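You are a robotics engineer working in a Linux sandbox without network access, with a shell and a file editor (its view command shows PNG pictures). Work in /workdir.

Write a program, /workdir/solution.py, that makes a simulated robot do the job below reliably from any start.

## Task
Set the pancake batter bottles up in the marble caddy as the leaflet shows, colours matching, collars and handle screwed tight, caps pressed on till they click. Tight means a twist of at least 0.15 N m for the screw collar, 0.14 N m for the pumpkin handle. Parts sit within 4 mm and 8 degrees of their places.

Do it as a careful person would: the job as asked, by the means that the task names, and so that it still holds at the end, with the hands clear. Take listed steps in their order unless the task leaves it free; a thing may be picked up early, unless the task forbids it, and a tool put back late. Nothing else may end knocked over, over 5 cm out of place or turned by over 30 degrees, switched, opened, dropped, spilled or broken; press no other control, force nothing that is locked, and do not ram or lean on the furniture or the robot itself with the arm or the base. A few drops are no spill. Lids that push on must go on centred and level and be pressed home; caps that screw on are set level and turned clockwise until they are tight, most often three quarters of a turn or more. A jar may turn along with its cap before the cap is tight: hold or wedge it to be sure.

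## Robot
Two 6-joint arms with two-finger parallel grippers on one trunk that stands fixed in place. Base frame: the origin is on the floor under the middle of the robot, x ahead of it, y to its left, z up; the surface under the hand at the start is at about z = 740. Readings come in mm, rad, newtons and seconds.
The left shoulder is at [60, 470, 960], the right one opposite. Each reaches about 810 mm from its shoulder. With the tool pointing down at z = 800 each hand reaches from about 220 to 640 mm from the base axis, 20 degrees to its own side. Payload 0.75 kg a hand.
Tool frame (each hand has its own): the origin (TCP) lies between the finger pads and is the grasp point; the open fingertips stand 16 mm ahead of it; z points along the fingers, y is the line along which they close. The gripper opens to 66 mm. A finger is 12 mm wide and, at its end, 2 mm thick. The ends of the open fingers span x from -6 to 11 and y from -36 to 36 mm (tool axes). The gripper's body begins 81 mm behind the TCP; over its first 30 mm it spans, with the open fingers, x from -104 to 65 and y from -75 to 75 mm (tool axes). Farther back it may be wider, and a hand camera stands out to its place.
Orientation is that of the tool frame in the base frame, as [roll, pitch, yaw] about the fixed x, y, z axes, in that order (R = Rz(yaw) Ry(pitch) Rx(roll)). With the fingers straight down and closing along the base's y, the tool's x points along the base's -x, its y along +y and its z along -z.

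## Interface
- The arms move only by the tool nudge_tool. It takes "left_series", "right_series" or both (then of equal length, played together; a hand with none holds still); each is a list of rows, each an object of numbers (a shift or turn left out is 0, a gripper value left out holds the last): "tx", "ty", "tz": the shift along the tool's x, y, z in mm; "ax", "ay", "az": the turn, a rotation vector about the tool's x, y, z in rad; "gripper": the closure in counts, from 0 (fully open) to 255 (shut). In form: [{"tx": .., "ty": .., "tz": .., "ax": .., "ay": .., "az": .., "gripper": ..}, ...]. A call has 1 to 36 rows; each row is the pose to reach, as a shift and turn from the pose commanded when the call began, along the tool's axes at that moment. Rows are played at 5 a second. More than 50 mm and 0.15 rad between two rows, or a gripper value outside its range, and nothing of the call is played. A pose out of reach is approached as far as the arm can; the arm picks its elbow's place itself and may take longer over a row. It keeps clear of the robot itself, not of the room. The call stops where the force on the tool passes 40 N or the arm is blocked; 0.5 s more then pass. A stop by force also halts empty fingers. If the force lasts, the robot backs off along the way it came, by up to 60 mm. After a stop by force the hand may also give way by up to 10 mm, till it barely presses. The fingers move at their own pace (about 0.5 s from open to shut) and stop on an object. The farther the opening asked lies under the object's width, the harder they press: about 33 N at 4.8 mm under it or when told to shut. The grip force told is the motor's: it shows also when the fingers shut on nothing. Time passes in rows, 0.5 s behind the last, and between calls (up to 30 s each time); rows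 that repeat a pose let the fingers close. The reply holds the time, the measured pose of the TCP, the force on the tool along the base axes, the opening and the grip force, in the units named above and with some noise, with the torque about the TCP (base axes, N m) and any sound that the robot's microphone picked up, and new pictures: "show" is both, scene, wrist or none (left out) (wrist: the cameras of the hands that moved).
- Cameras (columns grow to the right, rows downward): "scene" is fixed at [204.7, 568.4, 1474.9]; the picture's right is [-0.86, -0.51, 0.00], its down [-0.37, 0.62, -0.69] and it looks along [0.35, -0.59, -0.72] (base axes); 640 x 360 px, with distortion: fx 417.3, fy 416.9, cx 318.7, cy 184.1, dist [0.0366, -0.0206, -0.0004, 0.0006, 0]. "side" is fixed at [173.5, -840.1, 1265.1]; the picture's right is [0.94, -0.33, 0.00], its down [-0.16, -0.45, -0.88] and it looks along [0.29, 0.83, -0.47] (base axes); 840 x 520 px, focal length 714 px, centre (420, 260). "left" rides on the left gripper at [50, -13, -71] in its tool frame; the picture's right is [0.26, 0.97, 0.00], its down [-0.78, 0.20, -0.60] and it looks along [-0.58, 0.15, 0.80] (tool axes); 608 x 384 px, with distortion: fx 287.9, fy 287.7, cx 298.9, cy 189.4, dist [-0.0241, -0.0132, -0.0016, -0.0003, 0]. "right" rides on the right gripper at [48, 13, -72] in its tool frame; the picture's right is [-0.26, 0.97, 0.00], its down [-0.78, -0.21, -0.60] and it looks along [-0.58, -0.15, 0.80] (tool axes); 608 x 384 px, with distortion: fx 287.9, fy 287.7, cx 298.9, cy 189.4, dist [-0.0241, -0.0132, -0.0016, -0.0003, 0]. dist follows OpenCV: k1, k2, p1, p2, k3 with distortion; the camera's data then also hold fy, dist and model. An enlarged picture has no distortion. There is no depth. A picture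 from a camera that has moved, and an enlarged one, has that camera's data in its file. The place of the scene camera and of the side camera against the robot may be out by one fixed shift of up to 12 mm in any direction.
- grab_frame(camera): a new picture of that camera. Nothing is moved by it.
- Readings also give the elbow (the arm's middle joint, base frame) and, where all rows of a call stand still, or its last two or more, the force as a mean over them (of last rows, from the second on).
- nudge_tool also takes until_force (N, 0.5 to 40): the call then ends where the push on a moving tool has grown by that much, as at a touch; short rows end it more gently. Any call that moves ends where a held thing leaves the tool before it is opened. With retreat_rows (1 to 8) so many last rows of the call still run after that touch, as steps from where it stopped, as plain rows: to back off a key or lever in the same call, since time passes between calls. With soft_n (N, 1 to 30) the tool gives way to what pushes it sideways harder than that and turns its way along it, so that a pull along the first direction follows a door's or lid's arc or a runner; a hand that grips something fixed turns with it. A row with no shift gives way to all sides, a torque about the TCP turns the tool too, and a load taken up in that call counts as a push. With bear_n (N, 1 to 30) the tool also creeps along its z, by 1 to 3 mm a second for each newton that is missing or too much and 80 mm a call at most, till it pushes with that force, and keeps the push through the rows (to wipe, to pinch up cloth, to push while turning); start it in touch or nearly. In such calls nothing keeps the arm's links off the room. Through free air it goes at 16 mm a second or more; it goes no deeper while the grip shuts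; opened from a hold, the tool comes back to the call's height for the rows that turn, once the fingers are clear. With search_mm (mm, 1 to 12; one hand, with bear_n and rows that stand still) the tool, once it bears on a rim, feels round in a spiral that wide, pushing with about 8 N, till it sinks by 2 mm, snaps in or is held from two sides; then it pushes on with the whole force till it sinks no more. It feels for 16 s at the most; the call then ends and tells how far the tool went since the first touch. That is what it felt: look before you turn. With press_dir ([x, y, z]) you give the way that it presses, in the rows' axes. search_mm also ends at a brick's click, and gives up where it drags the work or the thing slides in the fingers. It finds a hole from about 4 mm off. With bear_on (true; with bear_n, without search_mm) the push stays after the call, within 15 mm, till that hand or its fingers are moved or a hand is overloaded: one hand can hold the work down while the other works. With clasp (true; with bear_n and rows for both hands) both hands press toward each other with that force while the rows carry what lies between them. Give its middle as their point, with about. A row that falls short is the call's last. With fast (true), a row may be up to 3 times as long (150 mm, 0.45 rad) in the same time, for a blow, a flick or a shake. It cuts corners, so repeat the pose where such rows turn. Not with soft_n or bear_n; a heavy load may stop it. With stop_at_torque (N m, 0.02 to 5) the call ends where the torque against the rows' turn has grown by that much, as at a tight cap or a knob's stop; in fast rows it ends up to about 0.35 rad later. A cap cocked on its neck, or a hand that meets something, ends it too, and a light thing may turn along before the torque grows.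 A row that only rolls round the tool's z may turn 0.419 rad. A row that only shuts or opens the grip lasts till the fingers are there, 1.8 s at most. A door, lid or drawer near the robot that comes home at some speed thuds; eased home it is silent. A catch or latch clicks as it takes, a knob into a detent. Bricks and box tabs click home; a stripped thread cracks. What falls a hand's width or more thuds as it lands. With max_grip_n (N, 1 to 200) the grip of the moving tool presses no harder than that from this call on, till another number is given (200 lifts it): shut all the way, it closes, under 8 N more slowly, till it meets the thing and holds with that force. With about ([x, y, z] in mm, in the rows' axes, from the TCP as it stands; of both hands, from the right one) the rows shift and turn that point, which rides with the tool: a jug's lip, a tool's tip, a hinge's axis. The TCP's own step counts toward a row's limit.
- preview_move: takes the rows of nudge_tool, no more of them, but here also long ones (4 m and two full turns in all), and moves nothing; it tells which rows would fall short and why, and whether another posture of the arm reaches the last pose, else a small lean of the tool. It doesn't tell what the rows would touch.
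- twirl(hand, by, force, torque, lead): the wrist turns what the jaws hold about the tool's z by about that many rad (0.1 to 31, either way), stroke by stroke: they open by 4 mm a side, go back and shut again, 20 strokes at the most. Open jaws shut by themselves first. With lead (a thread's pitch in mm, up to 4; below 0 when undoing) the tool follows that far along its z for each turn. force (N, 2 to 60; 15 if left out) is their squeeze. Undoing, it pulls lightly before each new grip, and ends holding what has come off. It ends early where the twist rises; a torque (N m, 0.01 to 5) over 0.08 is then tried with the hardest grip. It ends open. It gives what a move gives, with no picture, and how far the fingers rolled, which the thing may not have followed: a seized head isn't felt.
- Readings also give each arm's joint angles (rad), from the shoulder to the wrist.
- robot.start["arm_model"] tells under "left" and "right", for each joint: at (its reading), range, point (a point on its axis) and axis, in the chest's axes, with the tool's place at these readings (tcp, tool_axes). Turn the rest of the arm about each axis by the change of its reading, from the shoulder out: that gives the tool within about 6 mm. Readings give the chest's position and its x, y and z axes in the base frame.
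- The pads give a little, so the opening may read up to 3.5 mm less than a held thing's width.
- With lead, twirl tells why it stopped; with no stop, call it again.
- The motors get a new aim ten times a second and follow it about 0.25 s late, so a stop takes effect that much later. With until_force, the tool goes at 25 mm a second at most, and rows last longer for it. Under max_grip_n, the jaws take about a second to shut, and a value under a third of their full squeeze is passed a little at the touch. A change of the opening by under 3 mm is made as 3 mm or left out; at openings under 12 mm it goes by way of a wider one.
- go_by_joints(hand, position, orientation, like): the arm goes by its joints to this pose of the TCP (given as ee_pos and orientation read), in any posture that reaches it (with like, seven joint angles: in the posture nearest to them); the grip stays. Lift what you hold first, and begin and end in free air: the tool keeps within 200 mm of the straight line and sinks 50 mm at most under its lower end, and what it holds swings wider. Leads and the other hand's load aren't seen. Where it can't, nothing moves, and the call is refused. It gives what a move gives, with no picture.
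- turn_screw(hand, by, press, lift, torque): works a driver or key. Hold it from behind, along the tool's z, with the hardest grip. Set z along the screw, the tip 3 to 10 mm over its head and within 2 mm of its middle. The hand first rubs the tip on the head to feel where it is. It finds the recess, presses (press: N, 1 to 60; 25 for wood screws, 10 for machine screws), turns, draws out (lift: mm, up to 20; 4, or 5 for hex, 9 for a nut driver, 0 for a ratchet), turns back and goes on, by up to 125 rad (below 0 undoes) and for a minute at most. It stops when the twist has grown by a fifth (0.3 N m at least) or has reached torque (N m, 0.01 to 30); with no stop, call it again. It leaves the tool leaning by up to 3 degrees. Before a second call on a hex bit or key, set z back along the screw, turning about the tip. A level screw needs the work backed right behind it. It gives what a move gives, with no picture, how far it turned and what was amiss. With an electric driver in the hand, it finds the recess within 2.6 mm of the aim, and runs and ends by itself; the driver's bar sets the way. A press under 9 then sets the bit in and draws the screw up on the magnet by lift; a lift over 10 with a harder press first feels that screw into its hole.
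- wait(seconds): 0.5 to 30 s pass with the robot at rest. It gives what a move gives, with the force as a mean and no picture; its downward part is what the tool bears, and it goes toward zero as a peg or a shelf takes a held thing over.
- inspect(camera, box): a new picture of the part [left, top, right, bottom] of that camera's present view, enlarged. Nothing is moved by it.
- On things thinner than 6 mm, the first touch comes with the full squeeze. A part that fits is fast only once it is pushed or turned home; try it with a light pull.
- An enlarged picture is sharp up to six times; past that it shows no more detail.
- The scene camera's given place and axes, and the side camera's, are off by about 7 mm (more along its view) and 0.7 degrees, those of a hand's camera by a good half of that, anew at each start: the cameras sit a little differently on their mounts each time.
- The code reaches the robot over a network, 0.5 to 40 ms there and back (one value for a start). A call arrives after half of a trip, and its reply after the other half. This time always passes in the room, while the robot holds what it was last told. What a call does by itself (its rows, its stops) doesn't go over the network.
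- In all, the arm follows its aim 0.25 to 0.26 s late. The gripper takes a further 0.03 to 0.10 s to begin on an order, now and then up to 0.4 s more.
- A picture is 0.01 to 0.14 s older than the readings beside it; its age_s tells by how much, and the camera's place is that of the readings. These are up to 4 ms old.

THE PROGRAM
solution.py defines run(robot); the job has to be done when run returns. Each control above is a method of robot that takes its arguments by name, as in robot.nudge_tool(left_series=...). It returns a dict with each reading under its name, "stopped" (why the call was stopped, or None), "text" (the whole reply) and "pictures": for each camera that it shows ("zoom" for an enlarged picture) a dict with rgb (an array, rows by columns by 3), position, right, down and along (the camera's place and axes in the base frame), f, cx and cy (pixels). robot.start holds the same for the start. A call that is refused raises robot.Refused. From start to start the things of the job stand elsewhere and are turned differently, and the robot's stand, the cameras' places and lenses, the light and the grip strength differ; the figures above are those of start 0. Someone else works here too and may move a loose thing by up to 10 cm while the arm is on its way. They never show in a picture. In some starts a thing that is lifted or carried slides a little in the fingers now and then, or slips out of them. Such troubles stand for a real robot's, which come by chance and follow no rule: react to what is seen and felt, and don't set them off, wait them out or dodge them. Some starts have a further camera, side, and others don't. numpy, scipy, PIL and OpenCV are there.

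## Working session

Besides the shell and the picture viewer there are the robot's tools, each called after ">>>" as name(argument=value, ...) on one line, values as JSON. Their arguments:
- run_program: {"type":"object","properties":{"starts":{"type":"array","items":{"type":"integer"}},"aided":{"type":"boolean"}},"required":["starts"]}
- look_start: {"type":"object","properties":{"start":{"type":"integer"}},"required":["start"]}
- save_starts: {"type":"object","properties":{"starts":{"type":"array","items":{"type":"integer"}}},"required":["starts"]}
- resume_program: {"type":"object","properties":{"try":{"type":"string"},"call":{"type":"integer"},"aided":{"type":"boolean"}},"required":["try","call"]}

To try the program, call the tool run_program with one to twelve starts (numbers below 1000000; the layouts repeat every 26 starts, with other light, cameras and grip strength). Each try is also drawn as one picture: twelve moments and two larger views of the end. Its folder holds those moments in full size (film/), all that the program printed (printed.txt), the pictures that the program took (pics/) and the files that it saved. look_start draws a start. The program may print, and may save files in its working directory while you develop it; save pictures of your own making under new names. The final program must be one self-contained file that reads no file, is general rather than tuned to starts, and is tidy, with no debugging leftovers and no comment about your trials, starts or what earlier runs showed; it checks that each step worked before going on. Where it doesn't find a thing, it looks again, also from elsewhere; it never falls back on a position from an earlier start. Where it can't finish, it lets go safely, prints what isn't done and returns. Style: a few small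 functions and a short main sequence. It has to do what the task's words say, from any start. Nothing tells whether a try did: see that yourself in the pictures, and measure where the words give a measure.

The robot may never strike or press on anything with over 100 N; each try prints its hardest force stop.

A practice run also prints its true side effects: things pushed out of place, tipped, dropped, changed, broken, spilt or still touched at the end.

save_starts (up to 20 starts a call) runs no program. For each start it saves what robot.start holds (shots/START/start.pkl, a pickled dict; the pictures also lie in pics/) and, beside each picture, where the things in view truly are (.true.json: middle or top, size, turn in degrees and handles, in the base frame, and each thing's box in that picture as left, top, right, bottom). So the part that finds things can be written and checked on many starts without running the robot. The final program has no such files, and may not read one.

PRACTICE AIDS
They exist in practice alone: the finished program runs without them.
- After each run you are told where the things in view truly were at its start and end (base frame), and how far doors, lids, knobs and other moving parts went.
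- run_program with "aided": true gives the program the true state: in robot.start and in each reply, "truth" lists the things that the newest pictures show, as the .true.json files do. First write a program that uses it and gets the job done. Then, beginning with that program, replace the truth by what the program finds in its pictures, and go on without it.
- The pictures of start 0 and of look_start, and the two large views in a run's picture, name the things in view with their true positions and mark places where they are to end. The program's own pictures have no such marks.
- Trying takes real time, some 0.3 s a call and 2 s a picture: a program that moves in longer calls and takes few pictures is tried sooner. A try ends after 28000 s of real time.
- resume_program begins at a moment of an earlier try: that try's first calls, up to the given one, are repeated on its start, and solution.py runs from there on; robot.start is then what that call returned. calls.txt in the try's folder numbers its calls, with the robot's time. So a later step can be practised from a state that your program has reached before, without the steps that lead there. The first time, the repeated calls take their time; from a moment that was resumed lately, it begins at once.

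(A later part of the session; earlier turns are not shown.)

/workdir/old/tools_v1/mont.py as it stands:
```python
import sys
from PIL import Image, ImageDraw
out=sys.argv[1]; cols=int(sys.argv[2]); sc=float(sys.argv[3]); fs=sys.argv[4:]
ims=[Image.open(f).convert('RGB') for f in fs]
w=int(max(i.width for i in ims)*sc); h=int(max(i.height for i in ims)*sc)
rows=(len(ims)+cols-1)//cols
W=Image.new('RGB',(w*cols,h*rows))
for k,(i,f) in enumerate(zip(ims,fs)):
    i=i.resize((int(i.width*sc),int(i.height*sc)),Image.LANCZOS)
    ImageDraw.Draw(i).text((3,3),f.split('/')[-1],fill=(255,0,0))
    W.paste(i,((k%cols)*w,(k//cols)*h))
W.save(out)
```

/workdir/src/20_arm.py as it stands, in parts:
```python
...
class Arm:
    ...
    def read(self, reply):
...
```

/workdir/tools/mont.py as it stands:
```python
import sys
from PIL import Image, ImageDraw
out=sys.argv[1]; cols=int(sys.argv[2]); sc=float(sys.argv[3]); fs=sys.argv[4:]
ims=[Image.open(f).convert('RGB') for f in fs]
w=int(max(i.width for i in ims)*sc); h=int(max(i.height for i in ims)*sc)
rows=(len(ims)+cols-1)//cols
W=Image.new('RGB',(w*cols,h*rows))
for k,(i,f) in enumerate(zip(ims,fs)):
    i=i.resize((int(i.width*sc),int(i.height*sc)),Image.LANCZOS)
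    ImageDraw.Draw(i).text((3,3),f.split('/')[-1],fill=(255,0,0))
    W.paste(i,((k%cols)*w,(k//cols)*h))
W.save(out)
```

```bash
cd /workdir; grep -v "settle" runs/019_start2/log.txt | cut -c1-140 | awk '/look_again/{la=1} /set_up/{la=0} !(la && /fit/)' | sed -n '211,330p' | grep -E "stroke|screw|FAILED|off|!" | cut -c1-110; grep -A14 "^41 \|^42 " runs/019_start7/texts.txt | cut -c1-250 | head -40
```

```text
     -> off [-5.07  4.58 62.15] tilt [ 0.43 -1.24  0.48]
     -> off [-1.11  0.18 12.4 ] tilt [-0.49  0.64  0.2 ]
     -> off [-0.17 -0.11 -0.33] tilt [-1.35  0.27 -0.36]
     -> off [-0.03  1.05  0.02] tilt [-0.79  0.53 -0.43]
  screw #475 t729 orange collar
   stroke right 25.0 [360. 290.]
     screw [502.3  -8.  867.2] F [-3.6 -6.8 -0.9] T [-0.02  0.02  0.03] w 36.5 15.5
     screw [501.8  -8.  867.9] F [-1.9 -4.3  0.6] T [0.02 0.03 0.05] w 37.2 15.7
     screw [503.   -8.2 868. ] F [-3.  -3.8  0.3] T [ 0.03 -0.05  0.06] w 36.9 16.0
     screw [503.   -7.9 867.8] F [-2.8 -4.8 -0.4] T [ 0.   -0.05  0.07] w 36.5 16.2
     screw [501.6  -7.7 867.3] F [-3.1 -3.4  0.2] T [ 0.05 -0.02  0.06] w 37.2 18.0
     screw [503.3  -8.2 867.9] F [-3.4 -4.6  0.6] T [-0.04 -0.01  0.07] w 37.2 16.1
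     screw [503.1  -8.8 867.5] F [-2.2 -3.5 -1.2] T [ 0.02 -0.05  0.04] w 36.5 15.9
     screw [502.7  -8.3 866.3] F [-2.6 -4.2  0.4] T [-0.02 -0.12  0.02] w 37.2 16.3
     screw [502.8  -8.4 865.9] F [-2.5 -5.1  0.3] T [-0.01 -0.06  0.04] w 37.2 16.4
     screw [502.3  -8.  865.7] F [-2.8 -4.1 -1.7] T [ 0.07 -0.01  0.01] w 36.5 15.8
     screw [502.8  -8.2 866.3] F [-2.7 -3.6 -1. ] T [ 0.04 -0.06  0.05] w 37.2 16.2
     screw [502.1  -7.7 864.9] F [-3.  -4.5  1.4] T [ 0.05 -0.01  0.06] w 37.2 16.5
     screw [503.7  -8.  865. ] F [-2.1 -3.3  0.1] T [ 0.06 -0.08  0.06] w 36.5 15.8
     screw [503.5  -8.2 865. ] F [ 2.5 -0.3  0.8] T [-0.25  0.03  0.  ] w 37.2 15.7
     screw [503.4  -8.2 864. ] F [-2.6 -4.5  1.6] T [-0.02  0.02  0.03] w 37.2 17.8
     screw [503.   -8.9 863.6] F [-2.3 -3.2  0.2] T [-0.02 -0.06  0.04] w 36.5 17.9
     screw [502.6  -8.3 864.3] F [-0.8 -4.1  0.6] T [0.   0.01 0.06] w 37.2 17.7
     screw [502.8  -8.  862.7] F [-1.5 -4.2 -0.4] T [ 0.05 -0.05  0.19] w 36.5 14.8
     screw [513.8 -13.6 865.5] F [ 5.7  0.  -1. ] T [ 0.2  -0.12  0.15] w 27.7 15.7
   FAILED Failed('the fingers lost the orange collar')
  screw #537 t936 orange collar
   stroke right 25.0 [360. 290.]
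     screw [498.2  -8.4 865.8] F [-4.1 -4.9 -2.2] T [0.12 0.   0.09] w 36.9 14.8
     screw [493.5  -7.2 866.8] F [-5.4 -6.1  0.6] T [-0.06  0.02  0.23] w 35.7 13.9
     screw [493.9  -7.  866.9] F [-5.8 -6.   1.4] T [-0.08  0.02  0.13] w 35.7 16.3
     screw [497.5  -8.7 866.1] F [-2.8 -3.9  0.6] T [0.08 0.   0.14] w 37.2 15.2
     screw [498.1  -8.7 866.5] F [-3.1 -4.4  0.3] T [0.02 0.01 0.15] w 37.2 15.6
     screw [499.2  -8.5 866.1] F [-3.  -4.7 -0.8] T [0.04 0.01 0.12] w 37.2 15.5
     screw [498.5  -8.7 865.5] F [-3.9 -3.2 -0.9] T [0.05 0.06 0.17] w 37.2 15.7
     screw [497.6  -8.5 865.2] F [-2.6 -3.6  1. ] T [ 0.06 -0.03  0.14] w 37.2 15.5
     screw [497.   -8.7 863.8] F [-3.2 -4.9  0.5] T [0.1  0.06 0.1 ] w 37.2 15.8
     screw [494.2  -6.8 864.5] F [-5.  -6.8  0.4] T [-0.04  0.02  0.23] w 36.1 15.5
     screw [497.5  -8.7 863.5] F [-2.  -4.2 -0.7] T [-0.01 -0.01  0.16] w 37.2 15.5
     screw [497.7  -8.8 863.9] F [-3.1 -4.   0.7] T [0.03 0.   0.15] w 37.2 15.6
     screw [498.1  -8.5 863.1] F [-4.7 -4.5 -0.7] T [ 0.04 -0.04  0.17] w 37.2 15.5
     screw [497.8  -8.7 863.1] F [-3.1 -4.5  0.5] T [0.08 0.05 0.17] w 37.2 15.9
     screw [497.7  -8.8 862.6] F [-3.6 -4.1  0.6] T [0.02 0.02 0.18] w 37.2 15.9
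     screw [497.6  -8.7 862. ] F [-3.6 -4.2 -0.3] T [0.07 0.02 0.2 ] w 37.2 15.9
     screw [498.2  -8.8 861.6] F [-3.1 -3.2  0.6] T [ 0.04 -0.03  0.18] w 37.2 16.0
     screw [496.   -8.7 860.5] F [-4.3 -4.8 -0.1] T [0.05 0.03 0.14] w 37.2 16.1
     screw [498.4  -8.7 861.4] F [-2.4 -4.1 -0.7] T [ 0.04 -0.02  0.19] w 37.2 16.4
     screw [495.5  -8.4 860.4] F [-4.3 -5.7  0.1] T [-0.05  0.02  0.12] w 36.9 14.7
     screw [496.3  -8.6 861.9] F [-4.4 -5.5 -0.1] T [-0.02 -0.04  0.19] w 37.2 15.2
     screw [496.6  -8.8 860.9] F [-3.9 -4.3 -0.9] T [0.04 0.   0.16] w 37.2 16.3
     screw [498.9  -8.4 861.5] F [-2.6 -2.  -0.3] T [-0.07  0.09  0.17] w 37.2 16.6
     screw [499.   -8.5 860.9] F [-2.5 -4.5 -0.1] T [ 0.02 -0.02  0.22] w 37.2 16.6
     screw [498.7  -8.3 861. ] F [-3.5 -4.5  1.2] T [ 0.1  -0.01  0.23] w 37.2 16.6
     screw [496.8  -8.7 861. ] F [-3.7 -5.2 -0.4] T [ 0.02 -0.05  0.16] w 37.2 16.8
     -> off [ 0.6   2.85 -6.86] tilt [-0.98  1.6  75.03]
     -> off [-1.33 -1.5  60.9 ] tilt [ 0.37 -0.88 -0.18]
     -> off [-0.85 -0.29 13.51] tilt [-0.12  0.9  -0.16]
     -> off [ 0.56  0.53 -0.34] tilt [-0.62  0.21 -0.08]
     -> off [-0.17 -1.81 -0.36] tilt [-0.35  0.21 -0.08]
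  screw #640 t1232 green collar
   stroke right 0.0 [70.  0.]
     screw [ 501.2 -105.8  869.1] F [-2.6 -2.4 -0.6] T [-0.02  0.1   0.05] w 36.5 16.0
     screw [ 501.9 -106.   868.8] F [-2.1 -1.5  0. ] T [0.   0.06 0.03] w 36.9 15.9
     screw [ 502.3 -106.5  868.1] F [-4.5 -3.5 -0.6] T [ 0.02 -0.02  0.03] w 37.2 16.8
     screw [ 502.  -106.1  867.2] F [-3.1 -3.4  0.1] T [0.01 0.05 0.05] w 36.9 16.3
     screw [ 501.  -105.8  867.9] F [ 0.1  0.  -1.6] T [-0.01  0.08  0.01] w 36.5 15.6
     screw [ 501.9 -106.2  866.1] F [0.6 0.1 0.6] T [-0.1   0.17  0.05] w 37.2 18.5
     screw [ 502.3 -105.9  863.6] F [0.  0.6 0. ] T [-0.02  0.02  0.08] w 37.2 16.1
     screw [ 502.  -106.1  865.3] F [0.5 0.4 0.3] T [ 0.03 -0.02  0.05] w 36.5 16.1
     screw [ 502.4 -106.7  864.8] F [-4.3 -3.2 -1.8] T [0.01 0.02 0.08] w 37.2 16.2
     screw [ 502.5 -106.5  864.1] F [-0.2 -0.7  0.8] T [-0.15  0.15  0.02] w 37.2 16.0
     screw [ 503.  -107.1  864.8] F [-3.8 -3.1 -1.8] T [ 0.07 -0.03  0.04] w 36.5 15.7
     screw [ 501.2 -106.7  864.4] F [-1.3 -2.1 -1.2] T [ 0.   -0.07  0.06] w 36.9 15.9
     screw [ 501.  -107.   862.6] F [-2.5 -3.2 -1.3] T [-0.03  0.01  0.07] w 37.2 15.7
     screw [ 501.3 -106.1  863.6] F [-2.7 -2.5 -2. ] T [0.02 0.05 0.03] w 36.9 16.0
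     screw [ 501.8 -105.4  860.9] F [2.8 2.5 4.1] T [-0.15  0.14  0.07] w 36.5 15.9
     screw [ 502.  -106.6  862.2] F [ 0.2 -1.  -0.4] T [-0.03  0.07  0.05] w 37.2 15.7
     screw [ 502.  -107.2  861.7] F [-3.7 -3.2 -1.8] T [ 0.06 -0.02  0.02] w 37.2 18.1
     screw [ 501.8 -106.   859.7] F [1.8 1.  0.2] T [-0.08  0.18  0.31] w 36.5 16.3
     screw [493.9 -94.8 862. ] F [-1.4  2.2 -0.3] T [-0.01 -0.01  0.07] w 27.0 15.4
   FAILED Failed('the fingers lost the green collar')
41 inspect {'camera': 'right', 'box': [169, 65, 436, 234]} 
 2.25 times; it has an f, cx and cy of its own
42 nudge_tool {'left_series': 7} 
 time_s: 109.4
left_ee_pos: [606.3, 44.5, 872.5]
left_orientation: [-3.093, 1.02, 1.916]
left_force: [-3.0, 1.1, 6.0]
left_ft_torque: [-0.12, 0.18, -0.31]
left_grip_width: 26.1
left_finger_force: 32.9
left_joint angles: [0.485, 0.972, 0.0, 0.948, 1.129, 0.742, -1.464]
left_elbow: [309.2, 339.0, 1080.0]
right_ee_pos: [405.9, 14.2, 860.7]
right_orientation: [-3.119, 0.847, -2.96]
right_force: [0.4, -0.6, 0.1]
right_ft_torque: [-0.02, -0.01, 0.03]
right_grip_width: 66.1
```

```bash
cd /workdir; python3 tools/mont.py tmp/a.png 1 1.0 runs/019_start3/v0325_collar.jpg runs/019_start3/v0420_collar.jpg runs/019_start2/v0399_nozzle.jpg runs/019_start2/v0096_bottle.jpg
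```

```text
(no output)
```

View /workdir/tmp/a.png

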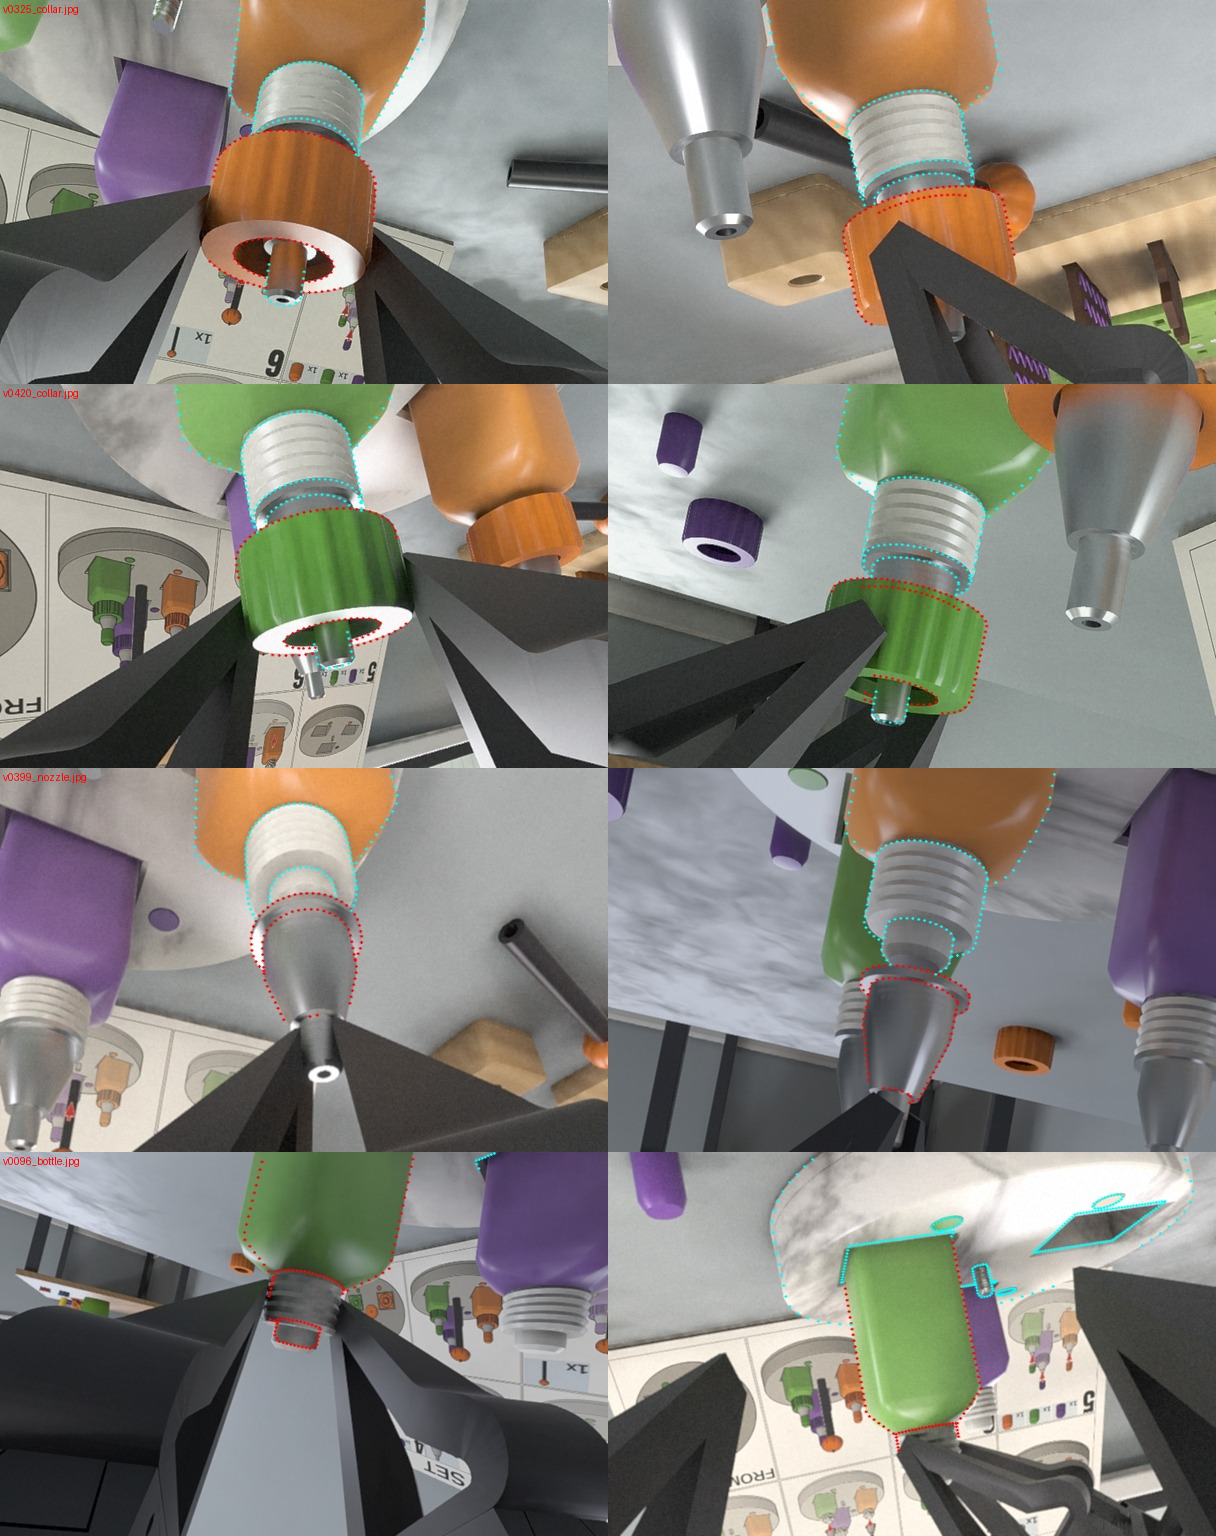

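```bash
cd /workdir; ls runs/; ls runs/015_start7 | head -20; tail -40 runs/015_start7/log.txt 2>/dev/null | cut -c1-200; python3 -c "
import json,glob
f=sorted(glob.glob('runs/019_start3/pics/*.true.json'))
print(len(f)); 
print(open(f[-1]).read()[:1200] if f else '')"
```

```text
003_start0
004_start0
005_start0
005_start15
005_start2
006_start0
007_start0
007_start17
007_start6
008_start100
008_start3
009_start100
009_start3
010_start0
010_start1
010_start2
010_start3
010_start4
010_start5
010_start6
010_start7
011_start0
011_start4
011_start7
012_start0
012_start4
012_start7
013_start7
014_start7
015_start7
016_start7
017_start7
019_start2
019_start3
019_start7
c_tight.key
c_tight.pkl
calls.txt
film
film.png
log.txt
pics
printed.txt
solution.py
texts.txt
      [ 0.17  0.78 14.23] h 61.8 F[ 2.8  3.1 -1.7] T[0.01 0.02 0.04] w37.7 8.2
      [ 0.36 -0.12 14.11] h 38.3 F[-1.5 -1.4  0.1] T[ 0.03 -0.12  0.06] w37.7 8.7
      [ 0.09  0.03 14.05] h 15.2 F[-1.4 -2.9 -0.6] T[ 0.   -0.03  0.05] w37.7 8.9
   turned 70.0 1115.0 [([511.0, -10.0, 847.0], 11.0, 0)]
stroke 16 8 [ 1.05  1.18 16.47] h 84.6 F[-0.4 -0.9  0.5] T[ 0.05 -0.06 -0.03] w36.5 8.2
      [ 2.02  1.27 16.68] h 61.6 F[2.  1.6 0.1] T[ 0.01 -0.01  0.06] w36.5 8.1
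      [ 1.27  0.39 15.9 ] h 38.6 F[-2.3 -3.6  1.8] T[-0.08 -0.02  0.07] w36.5 8.1
      [ 2.31 -0.08 16.08] h 14.5 F[-2.3 -3.3  0.6] T[-0.05 -0.06  0.05] w36.5 8.4
   turned 71.0 1186.0 [([512.0, -11.0, 847.0], -60.0, 1)]
stroke 17 8 [ 0.97 -0.01 12.59] h 84.9 F[ 1.1  0.2 -0.8] T[ 0.   -0.02 -0.04] w37.7 8.7
      [-0.51 -0.03 12.46] h 61.7 F[4.  2.8 0.2] T[ 0.01 -0.03  0.03] w37.4 7.6
      [-0.97 -0.38 12.39] h 38.6 F[-2.5 -3.2  0.6] T[0.05 0.08 0.09] w37.1 7.4
      [ 0.28  0.36 13.22] h 15.0 F[-1.3 -2.6  0.1] T[ 0.03 -0.05  0.16] w37.7 9.1
   turned 48.0 1234.0 [([511.0, -10.0, 846.0], -108.0, 0)]
stroke 18 8 [ 0.12  0.29 14.92] h 85.0 F[-4.1 -2.4  0.4] T[-0.04 -0.07  0.04] w36.8 8.5
      [ 0.36  1.79 14.62] h 62.1 F[3.1 3.2 0.5] T[-0.04 -0.01  0.08] w37.4 5.3
      [-0.66 -0.17 13.89] h 38.5 F[-3.1 -3.2  1.7] T[0.06 0.01 0.13] w37.7 8.5
      [-0.14  0.21 13.52] h 15.2 F[-1.2 -2.5 -0.3] T[ 0.02 -0.05  0.2 ] w37.4 8.2
   turned 3.0 1237.0 [([511.0, -10.0, 846.0], -111.0, 0)]
== saved c_tight call 142 t 703.4
stroke 19 12 [-0.14  1.52 15.37] h 84.7 F[-0.3 -0.2 -0.2] T[ 0.03  0.   -0.04] w36.5 9.5
      [ 0.54  1.77 15.14] h 61.9 F[3.8 3.  0.9] T[0.03 0.   0.13] w37.1 11.8
      [ 0.35  0.75 15.12] h 38.5 F[-1.3 -2.6  0.7] T[ 0.07 -0.02  0.21] w37.4 13.1
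      [ 0.55  0.6  14.86] h 15.3 F[-1.9 -3.4  1.4] T[-0.09 -0.04  0.22] w37.1 11.9
   turned 2.0 1239.0 [([511.0, -10.0, 846.0], -113.0, 0)]
stroke 20 16 [-0.71 -0.98 12.01] h 85.1 F[-0.5 -2.   0.3] T[ 0.07 -0.15  0.01] w36.5 14.1
      [-0.25  0.53 12.12] h 62.0 F[ 4.5  3.5 -0.7] T[0.05 0.02 0.2 ] w37.1 16.1
      [-0.26 -0.15 12.9 ] h 38.7 F[-1.4 -2.2 -0.3] T[-0.05  0.03  0.23] w36.8 15.9
      [ 1.36 -0.01 13.01] h 14.7 F[-0.9 -2.3 -0.9] T[0.11 0.02 0.29] w36.2 13.6
   turned 5.0 1244.0 [([509.0, -11.0, 847.0], -118.0, 2)]
stroke 21 22 [-0.79 -0.05 13.93] h 85.3 F[0.1 0.  0.6] T[-0.02  0.01  0.  ] w36.8 19.4
      [ 0.    1.6  13.16] h 62.1 F[ 3.9  3.6 -1.4] T[0.   0.1  0.28] w37.1 20.1
      [ 0.25  0.66 14.3 ] h 38.6 F[-1.2 -2.4 -1. ] T[ 0.01 -0.02  0.26] w36.8 18.9
      [ 2.48  0.26 13.93] h 15.0 F[ 0.1 -2.6 -0.1] T[ 0.06 -0.09  0.29] w36.2 19.7
   turned 2.0 1246.0 [([510.0, -11.0, 846.0], -120.0, 1)]
stroke 22 200 [-0.25 -0.47 14.05] h 84.6 F[1.  0.8 1. ] T[-0.15  0.22  0.09] w36.8 33.1
      [-0.36  0.47 13.89] h 62.9 F[ 3.8  2.6 -1. ] T[-0.03  0.12  0.55] w36.5 32.9
      [ 0.74  0.75 14.6 ] h 38.5 F[ 1.3 -1.1 -0.3] T[ 0.06 -0.07  0.34] w36.0 30.4
      [ 4.88 -0.9  15.45] h 14.7 F[ 1.2 -0.2  0.5] T[ 0.23 -0.07  0.46] w35.4 28.7
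   turned 6.0 1252.0 [([507.0, -13.0, 847.0], -126.0, 3)]
0
```

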